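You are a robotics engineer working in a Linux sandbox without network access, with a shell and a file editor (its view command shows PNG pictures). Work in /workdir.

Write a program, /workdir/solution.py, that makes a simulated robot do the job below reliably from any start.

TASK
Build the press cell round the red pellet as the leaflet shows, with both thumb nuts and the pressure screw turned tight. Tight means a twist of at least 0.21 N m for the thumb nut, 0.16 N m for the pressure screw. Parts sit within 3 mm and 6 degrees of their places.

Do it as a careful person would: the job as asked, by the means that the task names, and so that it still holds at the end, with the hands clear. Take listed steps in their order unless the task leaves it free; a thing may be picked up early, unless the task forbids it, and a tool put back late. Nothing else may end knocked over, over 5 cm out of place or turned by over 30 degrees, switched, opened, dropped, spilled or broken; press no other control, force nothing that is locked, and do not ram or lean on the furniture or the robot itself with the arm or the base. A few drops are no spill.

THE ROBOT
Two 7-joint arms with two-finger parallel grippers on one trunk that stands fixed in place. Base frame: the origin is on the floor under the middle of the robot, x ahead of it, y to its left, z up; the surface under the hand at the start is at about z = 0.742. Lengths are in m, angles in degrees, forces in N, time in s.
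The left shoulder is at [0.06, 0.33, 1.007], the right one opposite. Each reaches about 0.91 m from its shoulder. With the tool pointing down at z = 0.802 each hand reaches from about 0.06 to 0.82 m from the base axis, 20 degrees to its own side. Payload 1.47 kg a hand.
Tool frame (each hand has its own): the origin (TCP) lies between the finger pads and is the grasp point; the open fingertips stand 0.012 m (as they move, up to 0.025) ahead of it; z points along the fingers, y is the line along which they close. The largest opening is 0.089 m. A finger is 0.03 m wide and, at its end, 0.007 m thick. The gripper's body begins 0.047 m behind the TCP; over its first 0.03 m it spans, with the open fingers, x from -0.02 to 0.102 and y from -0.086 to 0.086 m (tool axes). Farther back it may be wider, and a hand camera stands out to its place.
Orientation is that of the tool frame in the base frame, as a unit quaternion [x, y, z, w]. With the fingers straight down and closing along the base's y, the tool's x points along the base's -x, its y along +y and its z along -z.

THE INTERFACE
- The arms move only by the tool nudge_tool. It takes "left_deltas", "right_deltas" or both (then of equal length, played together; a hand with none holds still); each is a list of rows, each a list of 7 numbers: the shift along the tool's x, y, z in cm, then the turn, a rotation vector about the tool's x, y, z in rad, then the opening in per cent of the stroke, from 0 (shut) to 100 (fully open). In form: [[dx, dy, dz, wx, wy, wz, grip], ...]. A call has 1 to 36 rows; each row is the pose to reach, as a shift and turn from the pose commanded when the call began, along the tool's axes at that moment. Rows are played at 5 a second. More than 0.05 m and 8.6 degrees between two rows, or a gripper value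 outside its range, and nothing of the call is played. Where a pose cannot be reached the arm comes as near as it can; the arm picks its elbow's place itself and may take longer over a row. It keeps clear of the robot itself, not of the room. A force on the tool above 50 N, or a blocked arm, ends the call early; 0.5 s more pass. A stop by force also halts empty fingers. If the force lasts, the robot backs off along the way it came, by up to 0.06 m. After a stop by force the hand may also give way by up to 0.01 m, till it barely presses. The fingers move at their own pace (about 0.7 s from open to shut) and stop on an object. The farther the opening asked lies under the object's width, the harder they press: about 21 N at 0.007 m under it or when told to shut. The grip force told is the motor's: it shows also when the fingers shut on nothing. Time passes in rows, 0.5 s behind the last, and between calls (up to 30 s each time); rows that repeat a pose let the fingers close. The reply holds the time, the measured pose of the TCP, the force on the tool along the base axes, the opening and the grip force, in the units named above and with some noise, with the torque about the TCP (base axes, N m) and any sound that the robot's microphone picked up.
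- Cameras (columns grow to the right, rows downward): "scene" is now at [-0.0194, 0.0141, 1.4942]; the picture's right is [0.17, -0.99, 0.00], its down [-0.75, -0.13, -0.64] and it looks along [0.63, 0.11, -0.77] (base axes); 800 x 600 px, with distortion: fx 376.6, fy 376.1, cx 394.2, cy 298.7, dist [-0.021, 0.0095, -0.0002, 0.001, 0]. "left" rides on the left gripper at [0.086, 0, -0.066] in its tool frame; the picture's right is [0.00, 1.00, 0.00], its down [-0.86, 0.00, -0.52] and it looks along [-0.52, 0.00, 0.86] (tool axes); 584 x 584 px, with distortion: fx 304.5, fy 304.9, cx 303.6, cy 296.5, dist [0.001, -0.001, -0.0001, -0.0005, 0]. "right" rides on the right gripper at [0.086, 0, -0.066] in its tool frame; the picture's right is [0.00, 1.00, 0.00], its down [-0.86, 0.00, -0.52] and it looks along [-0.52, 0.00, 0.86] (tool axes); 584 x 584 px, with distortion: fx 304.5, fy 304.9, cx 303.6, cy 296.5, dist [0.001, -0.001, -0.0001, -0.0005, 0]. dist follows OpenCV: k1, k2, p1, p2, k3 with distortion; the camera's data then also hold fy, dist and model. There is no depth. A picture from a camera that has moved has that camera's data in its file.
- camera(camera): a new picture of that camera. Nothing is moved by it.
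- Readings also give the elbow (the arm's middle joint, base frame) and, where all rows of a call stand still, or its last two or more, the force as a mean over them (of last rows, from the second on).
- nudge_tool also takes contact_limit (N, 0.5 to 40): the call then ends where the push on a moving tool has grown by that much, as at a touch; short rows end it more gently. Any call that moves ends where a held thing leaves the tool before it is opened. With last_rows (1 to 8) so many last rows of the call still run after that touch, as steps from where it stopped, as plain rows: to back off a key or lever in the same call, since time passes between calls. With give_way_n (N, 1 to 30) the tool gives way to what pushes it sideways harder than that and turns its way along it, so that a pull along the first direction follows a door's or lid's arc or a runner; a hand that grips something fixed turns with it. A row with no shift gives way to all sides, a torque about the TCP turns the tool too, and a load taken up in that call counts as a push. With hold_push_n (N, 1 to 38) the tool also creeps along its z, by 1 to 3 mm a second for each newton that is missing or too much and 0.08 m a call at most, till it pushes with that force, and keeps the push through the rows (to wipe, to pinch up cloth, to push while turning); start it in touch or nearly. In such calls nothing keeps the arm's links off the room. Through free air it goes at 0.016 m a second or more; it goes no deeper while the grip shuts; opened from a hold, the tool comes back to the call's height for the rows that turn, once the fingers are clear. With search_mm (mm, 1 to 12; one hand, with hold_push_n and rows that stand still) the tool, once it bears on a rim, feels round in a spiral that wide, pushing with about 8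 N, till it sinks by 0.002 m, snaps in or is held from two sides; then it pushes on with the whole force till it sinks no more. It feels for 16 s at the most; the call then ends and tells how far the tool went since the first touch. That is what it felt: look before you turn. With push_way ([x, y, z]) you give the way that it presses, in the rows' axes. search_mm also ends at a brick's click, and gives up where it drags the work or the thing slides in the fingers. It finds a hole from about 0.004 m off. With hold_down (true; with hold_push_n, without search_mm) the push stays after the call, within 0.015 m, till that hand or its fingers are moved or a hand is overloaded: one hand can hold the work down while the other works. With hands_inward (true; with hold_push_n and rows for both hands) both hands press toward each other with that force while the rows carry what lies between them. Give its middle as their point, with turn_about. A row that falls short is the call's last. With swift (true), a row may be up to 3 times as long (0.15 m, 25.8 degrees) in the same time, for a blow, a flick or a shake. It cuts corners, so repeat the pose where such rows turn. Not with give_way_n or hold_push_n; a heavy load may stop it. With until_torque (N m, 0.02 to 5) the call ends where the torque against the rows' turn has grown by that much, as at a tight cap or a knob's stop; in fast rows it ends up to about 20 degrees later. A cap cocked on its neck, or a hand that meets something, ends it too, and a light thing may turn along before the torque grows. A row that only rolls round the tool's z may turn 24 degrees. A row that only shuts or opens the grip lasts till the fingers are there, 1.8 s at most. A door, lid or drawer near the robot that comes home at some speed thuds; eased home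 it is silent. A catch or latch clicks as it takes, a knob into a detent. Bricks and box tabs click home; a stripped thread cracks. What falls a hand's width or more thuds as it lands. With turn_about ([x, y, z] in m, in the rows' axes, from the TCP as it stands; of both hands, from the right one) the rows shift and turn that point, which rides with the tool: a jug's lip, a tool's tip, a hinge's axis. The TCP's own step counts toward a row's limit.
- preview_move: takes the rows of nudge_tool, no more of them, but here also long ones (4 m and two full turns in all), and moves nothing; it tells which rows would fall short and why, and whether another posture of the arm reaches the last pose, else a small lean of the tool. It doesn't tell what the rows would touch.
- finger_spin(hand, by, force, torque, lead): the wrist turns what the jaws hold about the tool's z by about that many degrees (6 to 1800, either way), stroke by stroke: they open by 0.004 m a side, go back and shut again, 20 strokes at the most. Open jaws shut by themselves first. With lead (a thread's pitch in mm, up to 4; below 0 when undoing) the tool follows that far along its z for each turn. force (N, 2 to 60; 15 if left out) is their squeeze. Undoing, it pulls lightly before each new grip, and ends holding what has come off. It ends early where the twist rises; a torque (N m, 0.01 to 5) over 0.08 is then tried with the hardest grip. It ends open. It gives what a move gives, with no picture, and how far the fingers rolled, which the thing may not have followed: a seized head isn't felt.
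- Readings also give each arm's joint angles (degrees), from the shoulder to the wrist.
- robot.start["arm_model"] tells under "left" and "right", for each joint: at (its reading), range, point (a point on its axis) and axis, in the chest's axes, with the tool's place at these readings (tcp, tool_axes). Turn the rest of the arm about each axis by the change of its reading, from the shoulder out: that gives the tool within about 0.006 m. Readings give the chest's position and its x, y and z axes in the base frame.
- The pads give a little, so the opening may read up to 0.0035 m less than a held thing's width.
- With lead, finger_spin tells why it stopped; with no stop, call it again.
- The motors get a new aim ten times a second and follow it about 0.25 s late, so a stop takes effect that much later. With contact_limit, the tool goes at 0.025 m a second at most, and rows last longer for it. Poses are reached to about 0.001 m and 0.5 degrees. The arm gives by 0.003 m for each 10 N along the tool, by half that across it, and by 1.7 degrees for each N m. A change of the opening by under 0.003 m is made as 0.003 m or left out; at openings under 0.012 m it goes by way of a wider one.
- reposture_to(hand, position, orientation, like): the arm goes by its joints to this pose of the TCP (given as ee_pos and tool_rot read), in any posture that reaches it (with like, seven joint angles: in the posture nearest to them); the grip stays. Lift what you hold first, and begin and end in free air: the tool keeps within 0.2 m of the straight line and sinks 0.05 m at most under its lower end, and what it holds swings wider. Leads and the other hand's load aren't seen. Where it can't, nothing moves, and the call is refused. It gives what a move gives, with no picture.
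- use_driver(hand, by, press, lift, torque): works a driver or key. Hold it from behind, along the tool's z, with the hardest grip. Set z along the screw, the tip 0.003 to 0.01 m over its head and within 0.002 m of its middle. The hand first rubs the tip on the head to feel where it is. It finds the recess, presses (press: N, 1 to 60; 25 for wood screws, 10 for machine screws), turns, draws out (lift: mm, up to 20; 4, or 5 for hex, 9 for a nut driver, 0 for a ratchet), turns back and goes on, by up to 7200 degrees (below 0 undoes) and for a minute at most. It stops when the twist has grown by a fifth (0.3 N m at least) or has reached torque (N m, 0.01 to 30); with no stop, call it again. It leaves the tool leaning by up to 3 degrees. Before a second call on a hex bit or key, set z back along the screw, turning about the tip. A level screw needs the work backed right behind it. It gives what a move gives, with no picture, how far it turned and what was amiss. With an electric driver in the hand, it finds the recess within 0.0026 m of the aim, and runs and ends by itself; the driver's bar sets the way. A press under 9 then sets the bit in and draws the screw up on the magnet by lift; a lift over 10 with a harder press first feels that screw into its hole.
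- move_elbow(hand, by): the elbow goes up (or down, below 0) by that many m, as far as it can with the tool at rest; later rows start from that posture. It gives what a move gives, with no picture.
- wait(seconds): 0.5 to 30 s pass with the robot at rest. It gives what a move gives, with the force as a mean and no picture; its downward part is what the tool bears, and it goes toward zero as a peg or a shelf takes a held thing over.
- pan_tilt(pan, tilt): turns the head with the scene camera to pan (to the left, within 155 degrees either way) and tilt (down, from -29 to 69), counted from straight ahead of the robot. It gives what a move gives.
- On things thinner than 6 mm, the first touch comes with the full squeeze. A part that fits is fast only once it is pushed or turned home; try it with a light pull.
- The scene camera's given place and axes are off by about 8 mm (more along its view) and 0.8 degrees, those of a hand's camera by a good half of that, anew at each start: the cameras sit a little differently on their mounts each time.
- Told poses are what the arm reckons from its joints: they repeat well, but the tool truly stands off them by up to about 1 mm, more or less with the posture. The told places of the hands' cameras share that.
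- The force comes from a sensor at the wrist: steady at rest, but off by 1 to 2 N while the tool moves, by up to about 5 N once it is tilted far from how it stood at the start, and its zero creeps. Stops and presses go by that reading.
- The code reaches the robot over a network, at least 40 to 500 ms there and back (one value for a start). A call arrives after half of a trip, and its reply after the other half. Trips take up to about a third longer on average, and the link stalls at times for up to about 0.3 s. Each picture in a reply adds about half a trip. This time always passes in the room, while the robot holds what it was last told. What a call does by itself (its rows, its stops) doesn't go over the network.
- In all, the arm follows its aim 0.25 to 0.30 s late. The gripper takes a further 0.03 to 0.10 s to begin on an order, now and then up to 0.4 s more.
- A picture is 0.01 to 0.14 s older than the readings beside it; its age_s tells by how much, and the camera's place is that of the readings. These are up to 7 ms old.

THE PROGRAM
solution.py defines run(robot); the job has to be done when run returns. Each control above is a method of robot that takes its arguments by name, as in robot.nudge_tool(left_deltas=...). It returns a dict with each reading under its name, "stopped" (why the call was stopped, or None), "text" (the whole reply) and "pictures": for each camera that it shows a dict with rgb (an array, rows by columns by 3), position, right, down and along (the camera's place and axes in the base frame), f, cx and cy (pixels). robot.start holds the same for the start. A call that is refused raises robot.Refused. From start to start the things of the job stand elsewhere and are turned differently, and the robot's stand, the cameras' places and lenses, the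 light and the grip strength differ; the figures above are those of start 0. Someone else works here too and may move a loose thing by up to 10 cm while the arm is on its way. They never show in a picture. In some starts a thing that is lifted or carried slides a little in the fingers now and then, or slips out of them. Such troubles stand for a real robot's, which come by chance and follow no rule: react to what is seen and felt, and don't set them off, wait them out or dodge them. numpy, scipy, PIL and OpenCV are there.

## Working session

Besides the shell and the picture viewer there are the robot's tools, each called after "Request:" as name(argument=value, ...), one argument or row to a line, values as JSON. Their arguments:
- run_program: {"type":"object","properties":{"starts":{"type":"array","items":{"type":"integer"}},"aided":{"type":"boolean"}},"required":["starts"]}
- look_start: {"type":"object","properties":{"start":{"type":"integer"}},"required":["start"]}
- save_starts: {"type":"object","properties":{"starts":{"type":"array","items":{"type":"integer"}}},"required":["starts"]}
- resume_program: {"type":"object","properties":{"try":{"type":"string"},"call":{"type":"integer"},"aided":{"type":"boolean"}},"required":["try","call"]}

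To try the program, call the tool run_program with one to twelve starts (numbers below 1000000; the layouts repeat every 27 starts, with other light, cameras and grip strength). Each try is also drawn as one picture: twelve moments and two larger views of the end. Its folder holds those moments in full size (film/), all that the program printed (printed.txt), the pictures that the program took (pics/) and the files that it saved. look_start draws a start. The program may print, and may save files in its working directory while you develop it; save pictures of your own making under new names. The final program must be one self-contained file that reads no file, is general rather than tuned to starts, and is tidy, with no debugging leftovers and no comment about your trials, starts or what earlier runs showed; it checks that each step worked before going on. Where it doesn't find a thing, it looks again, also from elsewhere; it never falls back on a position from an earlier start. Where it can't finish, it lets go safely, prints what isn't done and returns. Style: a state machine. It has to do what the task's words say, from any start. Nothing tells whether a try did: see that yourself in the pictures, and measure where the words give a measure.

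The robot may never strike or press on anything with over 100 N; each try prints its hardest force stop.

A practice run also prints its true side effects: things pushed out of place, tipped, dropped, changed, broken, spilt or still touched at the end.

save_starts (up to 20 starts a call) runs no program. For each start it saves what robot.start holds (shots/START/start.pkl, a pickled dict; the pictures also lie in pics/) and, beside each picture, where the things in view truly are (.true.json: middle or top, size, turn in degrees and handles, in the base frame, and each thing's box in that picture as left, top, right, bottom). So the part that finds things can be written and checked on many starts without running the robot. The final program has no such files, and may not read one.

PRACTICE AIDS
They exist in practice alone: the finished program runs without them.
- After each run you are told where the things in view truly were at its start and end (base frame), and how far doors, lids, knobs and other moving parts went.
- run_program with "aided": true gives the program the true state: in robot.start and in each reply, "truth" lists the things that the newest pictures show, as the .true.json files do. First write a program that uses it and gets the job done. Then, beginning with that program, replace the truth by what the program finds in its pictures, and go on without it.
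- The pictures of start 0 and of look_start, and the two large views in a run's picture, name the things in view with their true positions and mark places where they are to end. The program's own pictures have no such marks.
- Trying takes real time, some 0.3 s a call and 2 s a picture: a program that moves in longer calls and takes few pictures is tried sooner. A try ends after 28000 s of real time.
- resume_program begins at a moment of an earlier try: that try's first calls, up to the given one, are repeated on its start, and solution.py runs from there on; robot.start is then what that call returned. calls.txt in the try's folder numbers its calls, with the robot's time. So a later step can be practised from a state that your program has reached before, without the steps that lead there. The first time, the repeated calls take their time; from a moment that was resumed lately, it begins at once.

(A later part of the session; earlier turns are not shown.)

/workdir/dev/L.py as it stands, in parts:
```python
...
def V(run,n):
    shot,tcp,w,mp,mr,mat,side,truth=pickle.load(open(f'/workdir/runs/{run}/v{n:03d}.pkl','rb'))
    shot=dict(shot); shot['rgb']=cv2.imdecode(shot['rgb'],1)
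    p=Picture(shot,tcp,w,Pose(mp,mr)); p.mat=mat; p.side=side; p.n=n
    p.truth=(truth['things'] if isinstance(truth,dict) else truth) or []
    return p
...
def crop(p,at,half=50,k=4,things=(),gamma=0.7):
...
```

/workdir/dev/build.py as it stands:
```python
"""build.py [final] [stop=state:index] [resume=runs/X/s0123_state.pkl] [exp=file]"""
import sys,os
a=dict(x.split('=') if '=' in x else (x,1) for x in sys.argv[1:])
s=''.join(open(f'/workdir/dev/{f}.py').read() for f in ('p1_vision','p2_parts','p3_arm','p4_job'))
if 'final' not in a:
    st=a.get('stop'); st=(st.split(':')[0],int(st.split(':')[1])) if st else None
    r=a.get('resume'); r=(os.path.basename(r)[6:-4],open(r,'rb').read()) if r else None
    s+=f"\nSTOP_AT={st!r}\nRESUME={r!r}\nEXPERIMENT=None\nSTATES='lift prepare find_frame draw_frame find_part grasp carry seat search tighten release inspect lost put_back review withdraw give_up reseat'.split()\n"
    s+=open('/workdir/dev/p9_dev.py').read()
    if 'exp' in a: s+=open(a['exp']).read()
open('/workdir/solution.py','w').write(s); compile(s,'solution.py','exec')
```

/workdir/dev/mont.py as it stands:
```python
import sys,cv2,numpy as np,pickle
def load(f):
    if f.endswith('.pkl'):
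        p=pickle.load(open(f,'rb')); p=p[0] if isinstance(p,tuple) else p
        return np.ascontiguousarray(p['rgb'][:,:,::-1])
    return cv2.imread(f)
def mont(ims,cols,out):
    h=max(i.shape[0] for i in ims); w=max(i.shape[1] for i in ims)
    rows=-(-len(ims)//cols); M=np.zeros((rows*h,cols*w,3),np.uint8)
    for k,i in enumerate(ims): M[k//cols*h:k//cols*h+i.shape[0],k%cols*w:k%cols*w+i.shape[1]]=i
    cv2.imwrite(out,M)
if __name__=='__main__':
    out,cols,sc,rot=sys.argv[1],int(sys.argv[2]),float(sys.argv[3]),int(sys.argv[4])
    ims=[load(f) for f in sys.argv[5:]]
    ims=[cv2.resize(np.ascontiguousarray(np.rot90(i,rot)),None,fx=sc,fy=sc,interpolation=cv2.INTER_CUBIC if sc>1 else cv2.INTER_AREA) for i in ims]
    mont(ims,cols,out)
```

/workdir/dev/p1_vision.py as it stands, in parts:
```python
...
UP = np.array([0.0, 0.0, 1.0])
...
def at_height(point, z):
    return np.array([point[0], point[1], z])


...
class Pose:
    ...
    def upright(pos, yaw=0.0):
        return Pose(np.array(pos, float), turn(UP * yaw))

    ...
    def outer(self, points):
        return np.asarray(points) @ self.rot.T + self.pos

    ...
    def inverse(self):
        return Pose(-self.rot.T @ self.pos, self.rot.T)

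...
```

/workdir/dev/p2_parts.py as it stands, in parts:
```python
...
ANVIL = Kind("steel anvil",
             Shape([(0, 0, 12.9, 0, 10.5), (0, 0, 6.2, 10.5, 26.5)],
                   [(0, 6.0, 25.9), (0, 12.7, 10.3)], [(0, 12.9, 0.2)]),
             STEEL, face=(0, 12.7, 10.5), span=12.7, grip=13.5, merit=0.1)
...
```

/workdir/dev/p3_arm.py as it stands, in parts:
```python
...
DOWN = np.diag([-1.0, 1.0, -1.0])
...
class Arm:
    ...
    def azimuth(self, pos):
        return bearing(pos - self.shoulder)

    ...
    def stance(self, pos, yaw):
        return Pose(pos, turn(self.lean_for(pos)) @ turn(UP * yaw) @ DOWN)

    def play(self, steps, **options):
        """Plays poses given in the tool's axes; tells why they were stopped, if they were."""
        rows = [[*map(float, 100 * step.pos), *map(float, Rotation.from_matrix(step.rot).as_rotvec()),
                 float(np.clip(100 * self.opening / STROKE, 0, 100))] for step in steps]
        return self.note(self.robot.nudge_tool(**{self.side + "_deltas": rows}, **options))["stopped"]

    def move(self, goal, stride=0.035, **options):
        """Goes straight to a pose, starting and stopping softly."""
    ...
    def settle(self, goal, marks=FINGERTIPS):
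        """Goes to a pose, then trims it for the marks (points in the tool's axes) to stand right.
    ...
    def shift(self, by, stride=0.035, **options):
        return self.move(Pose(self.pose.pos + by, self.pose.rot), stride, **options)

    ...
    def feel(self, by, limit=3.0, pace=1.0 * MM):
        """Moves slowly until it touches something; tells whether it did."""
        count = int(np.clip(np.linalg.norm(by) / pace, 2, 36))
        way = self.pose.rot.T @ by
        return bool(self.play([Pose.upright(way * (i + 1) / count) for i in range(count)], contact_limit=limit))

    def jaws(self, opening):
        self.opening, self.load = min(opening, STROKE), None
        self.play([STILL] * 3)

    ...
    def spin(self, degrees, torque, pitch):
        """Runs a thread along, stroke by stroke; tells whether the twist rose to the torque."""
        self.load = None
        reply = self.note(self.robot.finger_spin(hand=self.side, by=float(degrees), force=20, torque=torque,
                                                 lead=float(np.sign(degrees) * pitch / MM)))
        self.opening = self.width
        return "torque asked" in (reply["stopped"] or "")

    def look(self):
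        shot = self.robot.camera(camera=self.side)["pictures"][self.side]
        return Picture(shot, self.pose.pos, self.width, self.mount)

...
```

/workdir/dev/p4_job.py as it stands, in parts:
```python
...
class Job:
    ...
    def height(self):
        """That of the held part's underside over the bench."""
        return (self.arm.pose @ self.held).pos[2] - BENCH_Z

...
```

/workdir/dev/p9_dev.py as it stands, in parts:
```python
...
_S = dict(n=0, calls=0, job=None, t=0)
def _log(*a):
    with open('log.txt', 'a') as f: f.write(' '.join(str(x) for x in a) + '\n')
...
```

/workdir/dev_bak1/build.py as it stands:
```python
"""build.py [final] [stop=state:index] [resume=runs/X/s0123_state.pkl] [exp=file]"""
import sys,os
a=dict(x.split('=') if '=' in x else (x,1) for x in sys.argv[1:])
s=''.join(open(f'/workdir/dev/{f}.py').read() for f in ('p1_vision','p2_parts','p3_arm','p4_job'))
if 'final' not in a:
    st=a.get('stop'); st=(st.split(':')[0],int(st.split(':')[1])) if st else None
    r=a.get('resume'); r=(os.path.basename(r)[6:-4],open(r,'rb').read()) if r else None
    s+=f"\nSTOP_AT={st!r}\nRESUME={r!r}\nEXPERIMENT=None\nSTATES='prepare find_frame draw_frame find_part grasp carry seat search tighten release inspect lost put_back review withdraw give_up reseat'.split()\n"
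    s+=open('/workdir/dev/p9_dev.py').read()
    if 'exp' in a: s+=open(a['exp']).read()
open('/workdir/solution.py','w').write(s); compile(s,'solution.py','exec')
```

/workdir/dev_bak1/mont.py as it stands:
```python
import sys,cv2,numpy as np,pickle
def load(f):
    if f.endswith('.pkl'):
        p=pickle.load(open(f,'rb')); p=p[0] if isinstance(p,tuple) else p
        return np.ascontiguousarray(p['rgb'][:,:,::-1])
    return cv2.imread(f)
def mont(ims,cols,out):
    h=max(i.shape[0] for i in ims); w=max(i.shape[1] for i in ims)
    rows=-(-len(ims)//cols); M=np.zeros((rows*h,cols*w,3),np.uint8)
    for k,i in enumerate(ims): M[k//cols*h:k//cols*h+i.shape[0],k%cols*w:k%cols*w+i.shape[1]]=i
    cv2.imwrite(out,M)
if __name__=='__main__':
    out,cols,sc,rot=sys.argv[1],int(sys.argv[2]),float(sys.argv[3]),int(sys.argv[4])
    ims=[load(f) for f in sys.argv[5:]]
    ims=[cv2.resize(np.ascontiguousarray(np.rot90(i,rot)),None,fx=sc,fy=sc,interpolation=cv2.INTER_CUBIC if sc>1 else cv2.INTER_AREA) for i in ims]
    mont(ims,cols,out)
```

```bash
cd /workdir && grep -E "TRY|HOLD|FIT|fitted|\||^[A-Z]" runs/017_start0/log.txt | grep -vE "^(LIFT|SEAT|RELEASE|FIND_PART|INSPECT|CARRY)" | cut -c1-170 | sed 's/tilt0.0 //; s/\[0. 0. 0.\] //' | head -215
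```

```text
PREPARE white insulator c0 t0
FIND_FRAME white insulator c17 t23
  FIT frame [8, 9] [573.2  81.8 740.8] yaw172.4 d [ 0.  -0.2 -1.2] [ 0.  0. -0.] score 0.66 share 1.00
DRAW_FRAME white insulator c24 t34
  FIT frame [10] [573.2  81.9 741. ] yaw172.4 d [ 0.  -0.1 -1. ] score 0.63 share 1.00
FIND_FRAME white insulator c36 t62
  FIT frame [12, 13] [493.2  41.8 740.8] yaw-153.2 d [-0.  -0.4 -1.2] [ 0.  0. -0.] score 0.75 share 0.97
GRASP white insulator c45 t76
  FIT white insulator [15, 16] [569.6 315.4 745.5] yaw0.0 d [ 0.3  1.  -0.2] score 0.88 share 1.00
  FIT white insulator [15, 16] [569.6 315.3 745.7] yaw0.0 d [-0.1 -0.1  0. ] score 0.88 share 1.00
  HOLD white insulator 17 was [ 0.5 -0.  29.6] moved [-0.  -0.   0.3] lean -0.4->-0.4 score 0.65 true (array([-0.6,  0.4, 29.4]), 1)
  FIT frame [17] [492.9  41.7 741.4] yaw-153.1 d [ 0.4 -0.1 -0.6] [0.  0.  0.1] score 0.78 share 0.83
  HOLD white insulator 19 was [ 0.5 -0.  29.6] moved [-0.   0.   0.3] lean -0.4->-0.4 score 0.60 true (array([ 0. , -0.8, 29.2]), 0)
  FIT frame [18, 19] [493.3  41.8 740.7] yaw-153.2 d [-0.5  0.1 -1.3] [ 0.   0.  -0.1] score 0.71 share 0.76
  TRY white insulator off [-0.   0.5] [-0.1  0.6] yaw -0.1 tilt 0.1 touch True h 11.7 stop 12.0
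  FIT white insulator [20, 21] [492.7  42.  752.7] yaw68.4 d [-0.1  0.6 -1.3] score 0.89 share 0.77
  fitted white insulator [ 0.5 -0.4 12. ]
GRASP steel anvil c75 t127
  FIT steel anvil [23, 24] [629.6 379.4 743.6] yaw0.0 d [ 0.4  1.  -2.1] score 0.48 share 1.00
  FIT steel anvil [23, 24] [630.3 379.  745.7] yaw0.0 d [ 0.6 -0.4  0. ] score 0.43 share 1.00
  HOLD steel anvil 25 was [ 0.   0.  38.8] moved [-2.3 -0.1  3.8] lean 0.1->3.6 score 0.62 true (array([-0.7,  0.1, 38. ]), 0)
  FIT frame [25] [493.   42.1 741.6] yaw-153.2 d [ 0.1 -0.4 -0.4] score 0.82 share 0.80
  HOLD steel anvil 27 was [-2.3 -0.1 42.6] moved [ 0.3 -0.   0. ] lean 3.6->4.8 score 0.56 true (array([-0.3, -1.1, 38.2]), 0)
  FIT frame [26, 27] [493.2  42.  741.2] yaw-153.3 d [-0.1  0.2 -0.8] [ 0.   0.  -0.1] score 0.75 share 0.75
  FIT white insulator [26, 27] [492.7  41.9 753.1] yaw68.3 d [-0.2 -0.2  0. ] score 0.85 share 1.00
  TRY steel anvil off [0.  0.3] [ 0.8 -0.8] yaw -0.1 tilt 0.2 touch True h 21.2 stop 20.5
  FIT steel anvil [28, 29] [493.6  41.9 760.8] yaw68.4 d [ 0.3 -0.8 -1.7] score 0.49 share 0.92
  fitted steel anvil [-0.3  0.2 19.6]
GRASP beige sleeve c106 t183
  FIT beige sleeve [31, 32] [571.3 253.  745.7] yaw0.0 d [ 0.1 -0.2  0. ] score 0.72 share 1.00
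  FIT beige sleeve [31, 32] [571.3 253.  745.7] yaw0.0 d [0. 0. 0.] score 0.72 share 1.00
  HOLD beige sleeve 33 was [ 0.5 -0.  38.7] moved [-0.5 -0.   0.2] lean 0.1->0.9 score 0.64 true (array([-2. ,  0.4, 38.3]), 0)
  FIT frame [33] [492.9  41.6 741.6] yaw-153.2 d [ 0.5  0.3 -0.4] [0.  0.  0.1] score 0.83 share 0.75
  HOLD beige sleeve 35 was [ 0.5 -0.  38.7] moved [-0.6  0.   0.4] lean 0.1->1.1 score 0.61 true (array([-0.5, -0.9, 38.6]), 0)
  FIT frame [34, 35] [493.6  41.9 741.2] yaw-153.2 d [-0.8  0.1 -0.8] [ 0.  0. -0.] score 0.73 share 0.70
  FIT steel anvil [34, 35] [493.6  41.6 762.1] yaw68.4 d [-0.3  0.3  1.4] score 0.57 share 1.00
  TRY beige sleeve off [0.1 0.2] [-0.5 -0.2] yaw -0.1 tilt 0.6 touch True h 46.1 stop 32.0
  HOLD beige sleeve 36 was [ 0.5 -0.  38.7] moved [-0.5  0.   0.3] lean 0.1->1.1 score 0.56 true (array([-0.5, -1.1, 38.6]), 1)
  TRY beige sleeve off [0.8 0.3] [ 0.5 -0.3] yaw 0.2 tilt 0.4 touch True h 46.6 stop 32.0
  HOLD beige sleeve 37 was [ 0.5 -0.  38.7] moved [-0.6  0.   0.4] lean 0.1->1.0 score 0.58 true (array([-0.6, -0.8, 38.5]), 0)
  TRY beige sleeve off [-0.6  0.2] [-0.7 -0.2] yaw -0.3 tilt 0.3 touch True h 32.7 stop 32.0
  FIT beige sleeve [38, 39] [493.5  41.7 774.2] yaw68.4 d [0.1 0.1 0.2] score 0.67 share 1.00
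  fitted beige sleeve [ 0.2  0.1 33.1]
GRASP blue jacket c147 t250
  FIT blue jacket [41, 42] [691.7 380.8 745.1] yaw0.0 d [-0.   0.6 -0.6] score 0.86 share 1.00
  FIT blue jacket [41, 42] [691.6 380.6 745.7] yaw0.0 d [-0.1 -0.3  0. ] score 0.85 share 1.00
  HOLD blue jacket 43 was [-0.1 -0.  31.2] moved [0.  0.  0.3] lean 0.4->0.6 score 0.71 true (array([-1. , -0.4, 30.8]), 0)
  FIT frame [43] [493.2  41.9 741.6] yaw-153.2 d [ 0.3 -0.2 -0.4] [0.  0.  0.1] score 0.81 share 0.79
  HOLD blue jacket 45 was [-0.1 -0.  31.2] moved [0.1 0.  0.3] lean 0.4->0.8 score 0.75 true (array([-0.5,  0. , 30.9]), 1)
  FIT frame [44, 45] [493.3  41.8 740.9] yaw-153.2 d [-0.   0.1 -1.1] [ 0.  0. -0.] score 0.71 share 0.79
  FIT beige sleeve [44, 45] [493.2  41.3 773.9] yaw68.5 d [-0.3 -0.2 -0.1] score 0.59 share 0.95
  TRY blue jacket off [ 0.1 -0.1] [0.3 0.1] yaw 0.3 tilt 0.4 touch True h 36.7 stop 35.0
  FIT blue jacket [46, 47] [492.9  41.9 777.8] yaw68.4 d [0.4 0.5 0.8] score 0.80 share 0.88
  fitted blue jacket [ 0.3 -0.3 36.9]
GRASP red pellet c174 t303
  FIT red pellet [49, 50] [631.7 317.2 745.4] yaw0.0 d [ 0.3  0.9 -0.3] score 0.81 share 1.00
  FIT red pellet [49, 50] [631.6 317.1 745.7] yaw0.0 d [-0.1 -0.   0. ] score 0.81 share 1.00
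  HOLD red pellet 51 was [-0.4  0.  28.5] moved [ 0.1 -0.   0.2] lean -0.0->0.3 score 0.38 true (array([-1. , -0.2, 28.1]), 0)
  FIT frame [51] [493.3  42.1 741.1] yaw-153.2 d [-0.1 -0.3 -0.9] [ 0.   0.  -0.1] score 0.80 share 0.92
  HOLD red pellet 53 was [-0.4  0.  28.5] moved [ 0.1 -0.   0.2] lean -0.0->-0.1 score 0.39 true (array([-0.8,  0.2, 27.7]), 0)
  FIT frame [52, 53] [493.3  42.1 740.7] yaw-153.3 d [-0.  -0.  -1.3] [ 0.   0.  -0.1] score 0.65 share 0.97
  FIT beige sleeve [52, 53] [493.2  41.4 774.3] yaw68.3 d [-0.4 -0.3  0.6] score 0.76 share 0.60
  TRY red pellet off [-0.  0.] [-0.2 -0.2] yaw -0.2 tilt 0.3 touch True h 63.0 stop 62.0
  FIT red pellet [54, 55] [493.7  42.1 788.4] yaw56.4 d [ 0.8 -0.1 -1.6] score 0.41 share 0.24
  fitted red pellet [-0.4  0.2 47.7]
GRASP brass plunger c203 t354
  FIT brass plunger [57, 58] [695.2 256.7 746.2] yaw0.0 d [0.3 0.1 0.5] score 0.71 share 1.00
  FIT brass plunger [57, 58] [695.4 256.9 745.7] yaw0.0 d [0.1 0.3 0. ] score 0.71 share 1.00
  HOLD brass plunger 59 was [-0.4  0.  43. ] moved [0.3 0.  0.1] lean -0.6->-0.8 score 0.60 true (array([-1.3,  0.2, 42.9]), 1)
  FIT frame [59] [493.2  41.7 741.5] yaw-153.3 d [ 0.2  0.3 -0.5] score 0.81 share 0.82
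  HOLD brass plunger 61 was [-0.4  0.  43. ] moved [0.3 0.  0.1] lean -0.6->-0.8 score 0.58 true (array([-1.1, -0.5, 42.7]), 1)
  FIT frame [60, 61] [493.3  41.9 740.9] yaw-153.2 d [-0.2 -0.1 -1.1] score 0.76 share 0.69
  FIT beige sleeve [60, 61] [493.2  41.9 773.9] yaw68.4 d [ 0.2  0.  -0.2] score 0.75 share 0.57
  TRY brass plunger off [ 0.  -0.2] [ 0.3 -0. ] yaw -0.0 tilt 0.1 touch True h 57.5 stop 57.5
  FIT brass plunger [62, 63] [493.7  42.  798.5] yaw56.4 d [ 0.4 -0.4 -1. ] score 0.70 share 0.85
  fitted brass plunger [-0.4  0.1 57.6]
GRASP black insulator c232 t405
  FIT black insulator [65, 66] [567.5 377.2 745.1] yaw0.0 d [-0.3  0.4 -0.6] score 0.86 share 1.00
  FIT black insulator [65, 66] [567.4 377.  745.7] yaw0.0 d [-0.1 -0.2  0. ] score 0.86 share 1.00
  HOLD black insulator 67 was [-0.2  0.  29.1] moved [ 0.3 -0.   0.1] lean -0.1->0.0 score 0.79 true (array([-1. ,  0. , 27.4]), 1)
  FIT frame [67] [493.8  41.4 741.5] yaw-153.4 d [-0.1  0.7 -0.5] [ 0.   0.  -0.1] score 0.82 share 0.78
  HOLD black insulator 69 was [-0.2  0.  29.1] moved [ 0.3 -0.   0.1] lean -0.1->0.0 score 0.78 true (array([-0.8, -0.7, 29.1]), 0)
  FIT frame [68, 69] [493.4  41.9 741.2] yaw-153.2 d [ 0.1 -0.6 -0.8] [0.  0.  0.1] score 0.77 share 0.68
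  FIT brass plunger [68, 69] [493.4  42.2 798.3] yaw56.4 d [ 0.   0.4 -0.5] score 0.62 share 0.80
  TRY black insulator off [ 0.1 -0.6] [-0.1 -0.9] yaw 0.1 tilt 0.4 touch True h 86.2 stop 83.0
  HOLD black insulator 70 was [-0.2  0.  29.1] moved [ 0.4 -0.   0.1] lean -0.1->0.1 score 0.79 true (array([-1.1, -0.5, 28.5]), 0)
  TRY black insulator off [1.1 0.3] [ 0.9 -0.2] yaw 0.2 tilt 0.3 touch True h 82.4 stop 83.0
  FIT black insulator [71, 72] [494.3  43.  823.2] yaw56.4 d [ 1.2 -0.2 -1.8] score 0.85 share 1.00
  fitted black insulator [-1.4 -0.6 82. ]
GRASP blue bridge c272 t469
  FIT blue bridge [74, 75] [ 710.2 -174.1  746.1] yaw88.9 d [ 0.6 -0.9  0.4] [ 0.  0. -0.] score 0.89 share 1.00
  FIT blue bridge [74, 75] [ 710.4 -174.2  745.7] yaw88.9 d [-0.1 -0.1  0. ] [ 0.  0. -0.] score 0.89 share 1.00
  HOLD blue bridge 76 was [ 0.3  0.  26.8] moved [-0.2 -0.   4.2] lean -0.2->-0.4 score 0.84 true (array([ 0.4,  0. , 31.1]), 0)
  FIT frame [76] [493.5  42.1 741.7] yaw-153.3 d [-0.2 -0.2 -0.3] [ 0.  0. -0.] score 0.63 share 0.81
  HOLD blue bridge 78 was [ 0.1 -0.  31. ] moved [ 0.1 -0.   0.7] lean -0.4->-0.2 score 0.86 true (array([ 0. ,  0.4, 30.6]), 0)
  FIT frame [77, 78] [493.1  41.8 741.4] yaw-153.2 d [ 0.4  0.1 -0.6] score 0.67 share 0.82
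  TRY blue bridge off [-0.4 -0.3] [ 0.1 -0.4] yaw 0.1 tilt 0.4 touch True h 105.7 stop 106.0
  FIT blue bridge [79, 80] [492.6  42.2 846.9] yaw-153.1 d [ 0.2 -0.5 -1.1] [0.  0.  0.1] score 0.82 share 0.91
  fitted blue bridge [  0.2  -0.5 105.5]
GRASP washer c303 t532
  FIT washer [82, 83] [ 648.1 -174.3  751.3] yaw0.0 d [ 0.5 -1.4 -1.4] score 0.68 share 1.00
  FIT washer [82, 83] [ 648.1 -173.6  752.7] yaw0.0 d [0.  0.6 0. ] score 0.61 share 1.00
  HOLD washer 84 was [-0.1 -0.  25.4] moved [0.5 0.  0.3] lean -0.2->-0.5 score 0.50 true (array([ 0.5,  0.1, 25.1]), 1)
  FIT frame [84] [493.5  41.8 741.7] yaw-153.2 d [-0.3  0.2 -0.3] [0.  0.  0.1] score 0.76 share 0.65
  HOLD washer 86 was [-0.1 -0.  25.4] moved [ 1.9  0.  -0.7] lean -0.2->0.9 score 0.47 true (array([ 0.4,  0.2, 25.4]), 0)
  FIT frame [85, 86] [493.8  41.8 741.7] yaw-153.2 d [-0.3  0.1 -0.3] [ 0.   0.  -0.1] score 0.72 share 0.65
  FIT other [85, 86] [556.2  73.8 741.1] yaw0.0 d [-0.1  0.4 -0.6] score 0.64 share 1.00
  TRY washer off [ 0.2 -0.1] [-0.3 -0.3] yaw -0.2 tilt 0.7 touch True h 118.9 stop 118.0
  FIT washer [87, 88] [556.8  72.9 859.8] yaw-50.9 d [ 1.  -0.1 -0.2] score 0.61 share 0.88
  fitted washer [-70.2   0.6 118.1]
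GRASP washer c334 t586
  FIT washer [90, 91] [ 649.3 -111.5  752.4] yaw0.0 d [ 0.6 -0.4 -0.3] score 0.71 share 1.00
  FIT washer [90, 91] [ 649.4 -111.5  752.7] yaw0.0 d [ 0.1 -0.1  0. ] score 0.72 share 1.00
  HOLD washer 92 was [ 0.3 -0.  25. ] moved [-0.  -0.  -0.2] lean 0.1->0.1 score 0.61 true (array([-0.2,  0.4, 24.6]), 2)
  FIT frame [92] [493.1  41.9 741.5] yaw-153.3 d [ 0.6 -0.3 -0.5] [ 0.   0.  -0.1] score 0.72 share 0.52
  HOLD washer 94 was [ 0.3 -0.  25. ] moved [ 0.  -0.  -0.2] lean 0.1->0.3 score 0.57 true (array([ 0. , -0.2, 24.9]), 1)
  FIT frame [93, 94] [494.1  42.  741.7] yaw-153.2 d [-0.9  0.3 -0.3] [0.  0.  0.2] score 0.68 share 0.67
  FIT other [93, 94] [431.3  10.4 741.1] yaw0.0 d [-0.3 -0.1 -0.7] score 0.60 share 1.00
  TRY washer off [ 0.1 -0.4] [0.4 0. ] yaw -0.1 tilt 0.3 touch True h 118.3 stop 118.0
  FIT washer [95, 96] [432.    9.7 859.5] yaw-47.5 d [ 1.   0.1 -0.5] score 0.71 share 0.88
  fitted washer [ 70.    0.8 117.8]
GRASP thumb nut c363 t644
  FIT thumb nut [98, 99] [ 591.  -110.   745.9] yaw0.0 d [0.1 0.2 0.2] score 0.76 share 1.00
  FIT thumb nut [98, 99] [ 591.1 -110.1  745.7] yaw0.0 d [ 0.1 -0.1  0. ] score 0.76 share 1.00
  HOLD thumb nut 100 was [-0.1 -0.  29.9] moved [ 0.3 -0.   0.1] lean 0.0->-0.1 score 0.79 true (array([-0.8,  0.3, 29.6]), 0)
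  FIT frame [100] [493.4  42.1 741.7] yaw-153.1 d [ 0.5 -0.4 -0.3] score 0.72 share 0.64
  HOLD thumb nut 102 was [-0.1 -0.  29.9] moved [0.2 0.  0.2] lean 0.0->-0.2 score 0.69 true (array([-0.2,  0.2, 29.4]), 0)
  FIT frame [101, 102] [493.7  41.9 741.5] yaw-153.3 d [-0.1  0.3 -0.5] [ 0.   0.  -0.1] score 0.60 share 0.63
  FIT other [101, 102] [555.6  73.2 741.4] yaw0.0 d [-0.6 -0.1 -0.1] score 0.22 share 1.00
  TRY thumb nut off [0.2 0.3] [0.1 0.4] yaw -0.0 tilt 0.7 touch True h 129.4 stop 128.0
TIGHTEN thumb nut c385 t683
      | fingers rolled: 1080.0
      | strokes: 7
      | fingers rolled: 980.0
      | strokes: 6
      | fingers rolled: 267.0
      | strokes: 3
      | fingers rolled: 180.0
      | strokes: 3
      | fingers rolled: 134.0
      | strokes: 5
      | stopped: the twist at the wrist rose to the torque asked for
  FIT thumb nut [103, 104] [556.2  74.  863. ] yaw-50.9 d [-0.5  0.4 -1. ] score 0.79 share 1.00
  fitted thumb nut [-70.3  -0.6 121.5]
GRASP thumb nut c405 t912
  FIT thumb nut [106, 107] [ 589.8 -172.2  744.5] yaw0.0 d [-0.3 -0.4 -1.2] score 0.85 share 1.00
  FIT thumb nut [106, 107] [ 590.  -171.8  745.7] yaw0.0 d [0.1 0.5 0. ] score 0.84 share 1.00
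  HOLD thumb nut 108 was [-0.1 -0.  28.3] moved [-0.1 -0.1 -0.2] lean 0.1->0.1 score 0.77 true (array([-0.2, -0.4, 27.8]), 1)
  FIT frame [108] [493.7  41.7 741.6] yaw-153.4 d [ 0.1  0.1 -0.4] [ 0.   0.  -0.2] score 0.71 share 0.50
  HOLD thumb nut 110 was [-0.1 -0.  28.3] moved [-0.1 -0.  -0.1] lean 0.1->0.0 score 0.68 true (array([-1.3,  0.9, 27.9]), 1)
  FIT frame [109, 110] [493.   41.7 741.8] yaw-153.1 d [ 0.6 -0.3 -0.2] [0.  0.  0.3] score 0.58 share 0.61
  FIT other [109, 110] [430.3  10.4 741.8] yaw0.0 d [-0.3  0.4  0. ] score 0.19 share 1.00
  TRY thumb nut off [ 0.2 -0.4] [-0.8  0.2] yaw -0.1 tilt 0.3 touch True h 128.3 stop 128.0
TIGHTEN thumb nut c427 t954
      | fingers rolled: 1080.0
      | strokes: 7
      | fingers rolled: 871.0
      | strokes: 6
      | fingers rolled: 180.0
      | strokes: 3
      | fingers rolled: 31.0
      | strokes: 2
      | stopped: the twist at the wrist rose to the torque asked for
  FIT thumb nut [111, 112] [430.5   9.8 863.2] yaw-47.5 d [ 0.2 -0.3 -0.8] score 0.68 share 1.00
  fitted thumb nut [ 70.2   0.2 121.4]
GRASP pressure screw c451 t1138
  FIT pressure screw [114, 115] [ 646.8 -235.2  745.5] yaw0.0 d [ 0.2 -0.4 -0.2] score 0.66 share 1.00
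  FIT pressure screw [114, 115] [ 646.8 -235.1  745.7] yaw0.0 d [0.  0.1 0. ] score 0.66 share 1.00
  HOLD pressure screw 116 was [-0.  -0.  60.4] moved [ 0.2 -0.   0.2] lean 0.1->0.2 score 0.50 true (array([-0.8, -0. , 60.4]), 0)
  FIT frame [116] [492.3  41.1 741.9] yaw-153.1 d [ 0.9  0.2 -0.1] [0.  0.  0.1] score 0.72 share 0.48
  HOLD pressure screw 118 was [-0.  -0.  60.4] moved [ 0.2 -0.   0.3] lean 0.1->0.3 score 0.55 true (array([-1.3, -0.2, 60.3]), 0)
  FIT frame [117, 118] [493.1  41.6 741.7] yaw-153.1 d [-0.9 -0.1 -0.3] [ 0.  0. -0.] score 0.73 share 0.55
  FIT blue bridge [117, 118] [492.   41.6 846.8] yaw-153.0 d [ 0.7 -0.  -0.4] score 0.82 share 0.70
  TRY pressure screw off [-0.  -0.2] [0.7 0.4] yaw 0.3 tilt 0.0 touch False h 114.7 stop 118.0
  HOLD pressure screw 119 was [-0.  -0.  60.4] moved [ 0.2 -0.   0.3] lean 0.1->0.3 score 0.42 true (array([-0.8,  0.1, 60.2]), 0)
  HOLD pressure screw 120 was [-0.  -0.  60.4] moved [ 0.2 -0.   0.2] lean 0.1->0.2 score 0.50 true (array([-0.5,  0.6, 60.4]), 0)
  FIT frame [120] [492.3  40.9 741.9] yaw-153.1 d [ 1.   0.2 -0.1] score 0.73 share 0.48
  HOLD pressure screw 122 was [-0.  -0.  60.4] moved [ 0.2 -0.   0.3] lean 0.1->0.4 score 0.58 true (array([-1. , -0. , 60.3]), 0)
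  FIT frame [121, 122] [492.9  41.4 741.7] yaw-153.1 d [-0.8 -0.1 -0.3] [ 0.   0.  -0.1] score 0.73 share 0.54
  FIT blue bridge [121, 122] [491.8  41.6 846.9] yaw-153.0 d [ 0.7 -0.1 -0.3] score 0.82 share 0.70
  TRY pressure screw off [0. 0.] [-0.4 -0.1] yaw 0.2 tilt 0.2 touch False h 113.8 stop 118.0
  HOLD pressure screw 123 was [-0.  -0.  60.4] moved [0.2 0.  0.3] lean 0.1->0.3 score 0.47 true (array([-0.7,  0.4, 60.1]), 0)
  HOLD pressure screw 124 was [-0.  -0.  60.4] moved [-1.6 -0.   0.9] lean 0.1->-1.4 score 0.56 true (array([-0.4,  0.2, 60.7]), 0)
  FIT frame [124] [492.3  41.  741.8] yaw-153.1 d [ 0.7  0.1 -0.2] [0.  0.  0.1] score 0.75 share 0.47
  HOLD pressure screw 126 was [-1.6 -0.  61.3] moved [ 0.1 -0.   0. ] lean -1.4->-1.2 score 0.55 true (array([-0.4,  0.2, 59.7]), 0)
  FIT frame [125, 126] [493.1  41.5 741.7] yaw-153.1 d [-0.9 -0.  -0.3] [ 0.  0. -0.] score 0.73 share 0.55
  FIT blue bridge [125, 126] [491.9  41.5 846.8] yaw-153.0 d [ 0.8 -0.1 -0.3] score 0.81 share 0.70
  TRY pressure screw off [-0.3  0.2] [-0.1  0.2] yaw -0.3 tilt 0.6 touch False h 113.6 stop 118.0
  HOLD pressure screw 127 was [-1.6 -0.  61.3] moved [ 0.3 -0.  -0.1] lean -1.4->-1.2 score 0.49 true (array([-1.2,  0.3, 60.1]), 0)
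  HOLD pressure screw 128 was [-1.6 -0.  61.3] moved [ 0.  -0.  -0.2] lean -1.4->-1.7 score 0.51 true (array([-1.1,  0.5, 60.5]), 1)
  FIT frame [128] [492.4  41.4 741.8] yaw-153.2 d [ 0.6 -0.3 -0.2] [ 0.  0. -0.] score 0.72 share 0.48
  HOLD pressure screw 130 was [-1.6 -0.  61.3] moved [ 0.2 -0.  -0.1] lean -1.4->-1.3 score 0.56 true (array([-0.9,  0.5, 60.1]), 1)
  FIT frame [129, 130] [493.   41.4 741.7] yaw-153.1 d [-0.5  0.3 -0.3] [0.  0.  0.1] score 0.75 share 0.55
  FIT blue bridge [129, 130] [491.9  41.4 846.9] yaw-153.0 d [ 0.7 -0.  -0.3] score 0.81 share 0.70
  TRY pressure screw off [0.2 0.1] [0.5 0.5] yaw 0.3 tilt 0.4 touch False h 113.3 stop 118.0
  HOLD pressure screw 131 was [-1.6 -0.  61.3] moved [ 0.2 -0.  -0.1] lean -1.4->-1.3 score 0.49 true (array([-1.3, -0.2, 60.9]), 0)
  HOLD pressure screw 132 was [-1.6 -0.  61.3] moved [ 0.1 -0.  -0.2] lean -1.4->-1.6 score 0.52 true (array([-0.9, -0.1, 60.1]), 1)
  FIT frame [132] [492.6  40.6 741.8] yaw-153.0 d [ 0.8  0.5 -0.2] [0.  0.  0.1] score 0.73 share 0.48
  HOLD pressure screw 134 was [-1.6 -0.  61.3] moved [ 0.3  0.  -0.1] lean -1.4->-1.2 score 0.53 true (array([-0.8,  0.2, 60.5]), 1)
  FIT frame [133, 134] [492.9  41.2 741.6] yaw-153.2 d [-0.6 -0.4 -0.4] [ 0.   0.  -0.1] score 0.69 share 0.54
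  FIT blue bridge [133, 134] [492.1  41.1 846.4] yaw-153.0 d [ 0.6  0.3 -0.7] score 0.83 share 0.71
  TRY pressure screw off [0.  0.1] [0.  0.1] yaw -0.2 tilt 0.2 touch False h 113.5 stop 118.0
  HOLD pressure screw 135 was [-1.6 -0.  61.3] moved [ 0.2  0.  -0.1] lean -1.4->-1.3 score 0.44 true (array([-0.5, -1. , 60.8]), 1)
  HOLD pressure screw 136 was [-1.6 -0.  61.3] moved [ 0.1  0.  -0.2] lean -1.4->-1.6 score 0.50 true (array([-1.2,  0.1, 60.8]), 1)
  FIT frame [136] [492.8  41.4 741.7] yaw-153.2 d [ 0.  -0.2 -0.3] score 0.75 share 0.47
  HOLD pressure screw 138 was [-1.6 -0.  61.3] moved [-0.4  0.   4.5] lean -1.4->-1.9 score 0.50 true (array([-0.6, -0.1, 64.7]), 0)
  FIT frame [137, 138] [493.   41.6 741.7] yaw-153.2 d [-0.3 -0.1 -0.3] [ 0.  0. -0.] score 0.74 share 0.55
  FIT blue bridge [137, 138] [491.9  41.6 846.6] yaw-153.0 d [ 0.7  0.1 -0.6] score 0.81 share 0.70
  TRY pressure screw off [-0.1 -0.4] [ 0.3 -0.2] yaw 0.1 tilt 0.2 touch False h 114.0 stop 118.0
  HOLD pressure screw 139 was [-2.1 -0.  65.8] moved [ 0.2 -0.  -0.3] lean -1.9->-2.0 score 0.40 true (array([-0.3,  0.2, 63.9]), 1)
GIVE_UP pressure screw c526 t1275 no progress in 'carry'
PUT_BACK pressure screw c526 t1275
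WITHDRAW pressure screw c533 t1292
END 534 calls 139 pics t 1294.9 cpu 20
```

```bash
cd /workdir && ls runs/017_start0/s04[5-9]*; grep -A24 "^TIGHTEN thumb nut c385" runs/017_start0/log.txt | grep " c[0-9]" | cut -c1-200; cat > dev/e3.py <<'E'
def nut(arm,name='screw'):
    arm.look()
    tr=_S['truth']; tr=tr['things'] if isinstance(tr,dict) else tr
    _log('NUT',[(t['name'][:6],t['yaw'],t['foot_top_z']) for t in tr if (name in t['name'] or 'frame' in t['name'] or 'bridge' in t['name'])])
def EXPERIMENT(s):
    arm=s.arms['right']; R=s.robot
    arm.settle(s.aim@Pose.upright([0,0,0.128])@s.held.inverse(), s.held.outer([(0,0,0)]))
    arm.feel((0.092-s.height())*UP); _log('H',s.height()); nut(arm)
    axis=arm.pose.pos
    for i in range(12):
        t=arm.spin(720,0.24,0.0015); _log('H',s.height()); nut(arm)
        arm.settle(arm.stance(at_height(axis,arm.pose.pos[2]),arm.yaw))
        if t: break
    for sp in (1,2,4,8,24,24):
        y=arm.yaw
        arm.move(arm.stance(arm.pose.pos,arm.azimuth(axis)+250))
        arm.jaws(0)
        arm.play([Pose.upright([0,0,0],sp*k) for k in range(1,8)])
        nut(arm)
        arm.jaws(0.048)
    arm.shift(0.04*UP); nut(arm)
E
python3 dev/build.py resume=$(ls runs/017_start0/s04[6-9]*_seat.pkl | head -1) exp=dev/e3.py;  ls runs/017_start0/s04[6-9]*_seat.pkl | head -1
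```

```text
runs/017_start0/s0451_grasp.pkl
runs/017_start0/s0460_lift.pkl
runs/017_start0/s0461_carry.pkl
runs/017_start0/s0468_seat.pkl
runs/017_start0/s0474_carry.pkl
runs/017_start0/s0480_seat.pkl
runs/017_start0/s0484_carry.pkl
runs/017_start0/s0490_seat.pkl
runs/017_start0/s0496_carry.pkl
TIGHTEN thumb nut c385 t683
    c386 t745 r finger_spin {'by': 1080.0, 'force': 20, 'torque': 0.3, 'lead': 1.25} [556.4  73.2 897.4] yaw129.2 [ 0.7 -0.4] F [0.5, 0.4, 0.2] Mz 0.03 w 41.5 0.0 j [45, 36, -9, 78, 6, 65, 86] 
    c387 t746 r 1  [556.5  73.3 897.3] yaw129.2 [ 0.1 -0. ] F [0.4, 0.7, 0.2] Mz 0.03 w 41.5 0.0 j  
    c388 t807 r finger_spin {'by': 1080.0, 'force': 20, 'torque': 0.3, 'lead': 1.25} [556.5  73.8 894.1] yaw48.4 [ 0. -0.] F [0.4, 0.2, -0.1] Mz 0.03 w 41.5 0.1 j [52, 39, -18, 76, 12, 67, 164] 
    c389 t808 r 1  [556.5  73.8 894.1] yaw48.4 [ 0. -0.] F [0.6, 0.4, -0.3] Mz 0.04 w 41.5 0.1 j  
    c390 t836 r finger_spin {'by': 266.90703576840167, 'force': 20, 'torque': 0.3, 'lead': 1.25} [557.1  73.3 893.7] yaw142.1 [-0.4  0. ] F [0.9, 0.4, 0.0] Mz 0.03 w 41.5 0.0 j [40, 38, -1, 76, 0, 67,
    c391 t837 r 1  [556.9  73.6 893.6] yaw142.1 [0.2 0.2] F [0.8, 0.6, -0.2] Mz 0.04 w 41.5 0.1 j  
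    c392 t858 r finger_spin {'by': 180.0, 'force': 20, 'torque': 0.3, 'lead': 1.25} [556.8  73.4 893.1] yaw141.8 [ 0.4 -0. ] F [0.6, 0.5, -0.1] Mz 0.04 w 41.5 0.1 j [40, 37, -1, 77, 1, 66, 77] 
    c393 t859 r 1  [556.8  73.5 894.2] yaw141.9 [-0.2 -0.2] F [0.5, 0.4, -0.4] Mz 0.04 w 41.5 0.0 j  
    c394 t860 r 2  [556.9  73.4 892.9] yaw141.9 [-0.3  0.3] F [0.4, 0.3, -0.1] Mz 0.03 w 41.5 0.1 j  
    c395 t894 r finger_spin {'by': 180.0, 'force': 20, 'torque': 0.3, 'lead': 1.25} [556.5  73.9 892.5] yaw-135.0 [-0.2  0.5] F [0.6, 0.4, -0.1] Mz 0.03 w 41.5 0.0 j [30, 39, 14, 76, -9, 67, -1] the t
    c396 t895 r 1  [556.4  73.9 892.4] yaw-135.0 [-0.1 -0. ] F [0.6, 0.7, -0.3] Mz 0.02 w 41.5 0.0 j  
RELEASE thumb nut c396 t895
    c397 t896 r 3  [556.5  74.  892.6] yaw-135.0 [-0.1 -0. ] F [0.4, 0.5, -0.3] Mz 0.03 w 38.7 0.0 j  
runs/017_start0/s0468_seat.pkl
```

Request:
resume_program(
  try="017_start0",
  call=468,
  aided=true,
)

```text
start 0: the program ran to its end; ended at 1338 s after 42 calls; force stops 0; side effects: none; picture: runs/018_start0/film.png
truly, at the start (base frame, m): press cell frame middle [0.574, 0.082, 0.809], turned 172.0 degrees; white insulator middle [0.57, 0.316, 0.753], turned -88.0 degrees; steel anvil middle [0.63, 0.379, 0.759], turned -88.0 degrees; beige sleeve middle [0.572, 0.254, 0.763], turned -88.0 degrees; blue jacket middle [0.692, 0.381, 0.758], turned -88.0 degrees; red pellet middle [0.632, 0.317, 0.751], turned -88.0 degrees; brass plunger middle [0.696, 0.257, 0.761], turned -88.0 degrees; black insulator middle [0.568, 0.378, 0.753], turned -88.0 degrees; blue bridge middle [0.71, -0.175, 0.755], turned -91.0 degrees; thick washer middle [0.649, -0.112, 0.755], turned -91.0 degrees; thick washer middle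 [0.648, -0.174, 0.755], turned -91.0 degrees; thumb nut middle [0.591, -0.111, 0.753], turned 89.0 degrees; thumb nut middle [0.59, -0.173, 0.753], turned 89.0 degrees; pressure screw middle [0.647, -0.236, 0.771], turned 89.0 degrees; white clamp tray middle [0.65, -0.174, 0.753], turned -91.0 degrees; grey piston tray middle [0.632, 0.317, 0.75], turned -88.0 degrees
truly, at the end (base frame, m): press cell frame middle [0.492, 0.041, 0.809], turned -155.0 degrees; white insulator middle [0.493, 0.041, 0.761], turned -113.0 degrees; steel anvil middle [0.493, 0.041, 0.776], turned 158.0 degrees; beige sleeve middle [0.493, 0.041, 0.792], turned -103.0 degrees; blue jacket middle [0.493, 0.041, 0.791], turned -115.0 degrees; red pellet middle [0.493, 0.041, 0.795], turned -119.0 degrees; brass plunger middle [0.493, 0.042, 0.815], turned -117.0 degrees; black insulator middle [0.494, 0.042, 0.832], turned -129.0 degrees; blue bridge middle [0.492, 0.041, 0.857], turned -155.0 degrees; thick washer middle [0.43, 0.011, 0.862], turned 40.0 degrees; thick washer middle [0.556, 0.07, 0.862], turned -87.0 degrees; thumb nut middle [0.556, 0.071, 0.871], turned 92.0 degrees; thumb nut middle [0.429, 0.011, 0.871], turned 97.0 degrees; pressure screw middle [0.492, 0.041, 0.865], turned 118.0 degrees; grey piston tray middle [0.632, 0.317, 0.75], turned -88.0 degrees; white clamp tray middle [0.65, -0.174, 0.753], turned -91.0 degrees
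```

```bash
cd /workdir && grep -vE "pic |strokes| r [12] " runs/018_start0/log.txt | cut -c1-230 | sed 's/j \[[^]]*\]//'; cat runs/018_start0/printed.txt
```

```text
    c3 t1180 r 35 {'contact_limit': 3.0} [491.7  41.6 905.9] yaw-49.5 [-0.   0.3] F [1.4, 0.0, -0.2] Mz 0.03 w 33.2 20.9  stopped in row 25 (right hand): touch
H 0.10350062249877612
NUT [('press ', -153.0, [0.742, 0.876]), ('blue b', -153.0, [0.848, 0.866]), ('pressu', 119.0, [0.846, 0.896])]
    c5 t1222 r finger_spin {'by': 720.0, 'force': 20, 'torque': 0.24, 'lead': 1.5} [492.   41.4 903.6] yaw130.5 [0.7 0.4] F [1.5, 0.1, -0.3] Mz 0.04 w 49.9 0.0  
      | fingers rolled: 720.0
H 0.10120641587722967
NUT [('press ', -153.0, [0.742, 0.876]), ('blue b', -153.0, [0.848, 0.866]), ('pressu', 117.0, [0.843, 0.893])]
    c8 t1281 r finger_spin {'by': 720.0, 'force': 20, 'torque': 0.24, 'lead': 1.5} [491.9  41.5 901.5] yaw-161.8 [-0.6  0.7] F [1.7, -0.2, -0.1] Mz 0.03 w 48.7 0.0  the twist at the wrist rose to the 
      | fingers rolled: 678.0
      | stopped: the twist at the wrist rose to the torque asked for
H 0.0991079988416218
NUT [('press ', -153.0, [0.742, 0.876]), ('blue b', -153.0, [0.848, 0.866]), ('pressu', 123.0, [0.84, 0.89])]
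    c11 t1287 r 17  [491.6  41.2 901.2] yaw-69.2 [-0.1  0.1] F [1.6, -0.2, 0.1] Mz 0.04 w 48.7 0.0  
    c12 t1289 r 3  [491.9  41.4 901.5] yaw-69.2 [ 0. -0.] F [2.5, 0.5, 0.0] Mz 0.04 w 33.2 21.2 j  
    c13 t1291 r 7  [491.7  42.4 901. ] yaw-75.5 [-0.1 -0.1] F [2.0, -0.3, -0.3] Mz 0.29 w 32.9 20.7 j  
NUT [('press ', -153.0, [0.742, 0.876]), ('blue b', -153.0, [0.848, 0.866]), ('pressu', 120.0, [0.84, 0.89])]
    c15 t1293 r 3  [491.7  42.4 901.1] yaw-76.0 [-0.1 -0.1] F [1.6, -0.1, -0.1] Mz 0.03 w 48.0 0.1 j  
    c17 t1296 r 3  [491.8  41.7 901.5] yaw-69.5 [0.4 0.2] F [1.7, 0.1, 0.1] Mz 0.03 w 33.5 21.5 j  
    c18 t1298 r 7  [491.9  41.6 901.5] yaw-82.8 [0.2 0. ] F [1.3, -0.1, 0.1] Mz 0.43 w 33.5 20.8 j  
NUT [('press ', -153.0, [0.742, 0.876]), ('blue b', -153.0, [0.848, 0.866]), ('pressu', 119.0, [0.84, 0.89])]
    c20 t1300 r 3  [491.9  41.6 901.5] yaw-83.4 [0.2 0. ] F [1.8, 0.0, 0.0] Mz 0.03 w 47.7 0.1 j  
    c21 t1302 r 3  [491.9  41.5 901.3] yaw-69.2 [ 0.3 -0. ] F [1.6, -0.1, 0.0] Mz 0.03 w 47.7 0.1 j  
    c22 t1303 r 3  [491.8  41.6 901.6] yaw-69.3 [ 0.3 -0. ] F [1.8, 0.1, 0.1] Mz 0.03 w 33.5 21.6 j  
    c23 t1306 r 7  [492.1  42.3 901.5] yaw-97.1 [0.2 0.1] F [2.1, 0.2, 0.1] Mz 0.25 w 33.5 21.4 j  
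NUT [('press ', -153.0, [0.742, 0.876]), ('blue b', -153.0, [0.848, 0.866]), ('pressu', 119.0, [0.84, 0.89])]
    c25 t1308 r 3  [491.   42.1 901.6] yaw-97.5 [0.2 0.1] F [1.6, -0.1, -0.1] Mz 0.02 w 47.7 0.0 j  
    c26 t1309 r 5  [492.1  42.1 901.4] yaw-68.9 [-0.2 -0. ] F [2.4, 0.0, -0.1] Mz 0.03 w 47.7 0.0 j  
    c27 t1311 r 3  [491.7  42.1 901.2] yaw-69.0 [-0.3  0. ] F [2.2, 0.4, 0.3] Mz 0.02 w 33.5 20.3 j  
    c28 t1313 r 7  [491.7  41.7 901. ] yaw-124.7 [-0.2  0. ] F [1.7, -0.1, 0.0] Mz 0.25 w 34.1 20.8 j  
NUT [('press ', -153.0, [0.742, 0.876]), ('blue b', -153.0, [0.848, 0.866]), ('pressu', 119.0, [0.84, 0.89])]
    c30 t1315 r 3  [491.7  41.7 901. ] yaw-125.2 [-0.1  0.1] F [1.7, -0.5, -0.3] Mz 0.02 w 47.7 0.1 j  
    c31 t1318 r 10  [491.6  41.7 901.1] yaw-69.2 [-0.2 -0.3] F [1.6, 0.1, -0.1] Mz 0.03 w 47.7 0.0  
    c32 t1320 r 3  [491.5  41.9 901.2] yaw-69.2 [-0.  -0.3] F [1.9, 0.1, 0.2] Mz 0.03 w 33.5 20.6 j  
    c33 t1322 r 7  [491.5  41.7 901. ] yaw123.4 [ 0. -0.] F [2.3, -0.2, 0.1] Mz 0.32 w 34.1 20.8 j  
NUT [('press ', -154.0, [0.742, 0.876]), ('blue b', -154.0, [0.848, 0.866]), ('pressu', 119.0, [0.84, 0.89])]
    c35 t1324 r 3  [491.5  41.7 901.1] yaw122.9 [ 0. -0.] F [1.2, -0.1, -0.2] Mz 0.03 w 47.7 0.1 j  
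    c36 t1331 r 30  [491.3  41.7 901.3] yaw-69.4 [-0.2 -0.1] F [1.7, -0.1, -0.3] Mz 0.03 w 47.7 0.0  
    c37 t1332 r 3  [491.5  41.9 901. ] yaw-69.4 [-0.2 -0.1] F [1.9, 0.1, -0.2] Mz 0.02 w 33.5 21.0 j  
    c38 t1334 r 7  [491.3  41.8 900.9] yaw123.3 [-0.   0.2] F [1.9, -0.4, 0.0] Mz 0.33 w 33.5 20.4 j  
NUT [('press ', -155.0, [0.742, 0.876]), ('blue b', -155.0, [0.848, 0.866]), ('pressu', 118.0, [0.84, 0.89])]
    c40 t1336 r 3  [491.4  41.8 900.9] yaw122.8 [-0.   0.2] F [1.5, 0.2, -0.2] Mz 0.03 w 47.7 0.1 j  
NUT [('press ', -155.0, [0.742, 0.876]), ('blue b', -155.0, [0.848, 0.866]), ('pressu', 118.0, [0.84, 0.89])]
END 42 calls 10 pics t 1337.7 cpu 0
```

```bash
cd /workdir && cat > dev/t7.py <<'E'
exec(open('/workdir/dev/L.py').read())
R='017_start0'
ims=[]
for n,pose in ((23,Pose.upright([.6300,.379,.7457])),(24,Pose.upright([.6300,.379,.7457])),(27,None),(28,Pose.upright([.4934,.0418,.7617])),(29,Pose.upright([.4934,.0418,.7617])),(35,Pose.upright([.4934,.0418,.7617]))):
    p=V(R,n)
    if pose is None: pose=p.tool@Pose(np.array([0,0,.0388]),DOWN)
    h=48 if n==27 else 36
    ims.append(cv2.resize(crop(p,pose.outer([0,0,.013]),h,5),(300,300)))
    ims.append(cv2.resize(crop(p,pose.outer([0,0,.013]),h,5,[(ANVIL.shape,pose)]),(300,300)))
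mont(ims[0::2]+ims[1::2],6,'/workdir/pics/m.png')
E
python3 dev/t7.py
```

```text
(no output)
```

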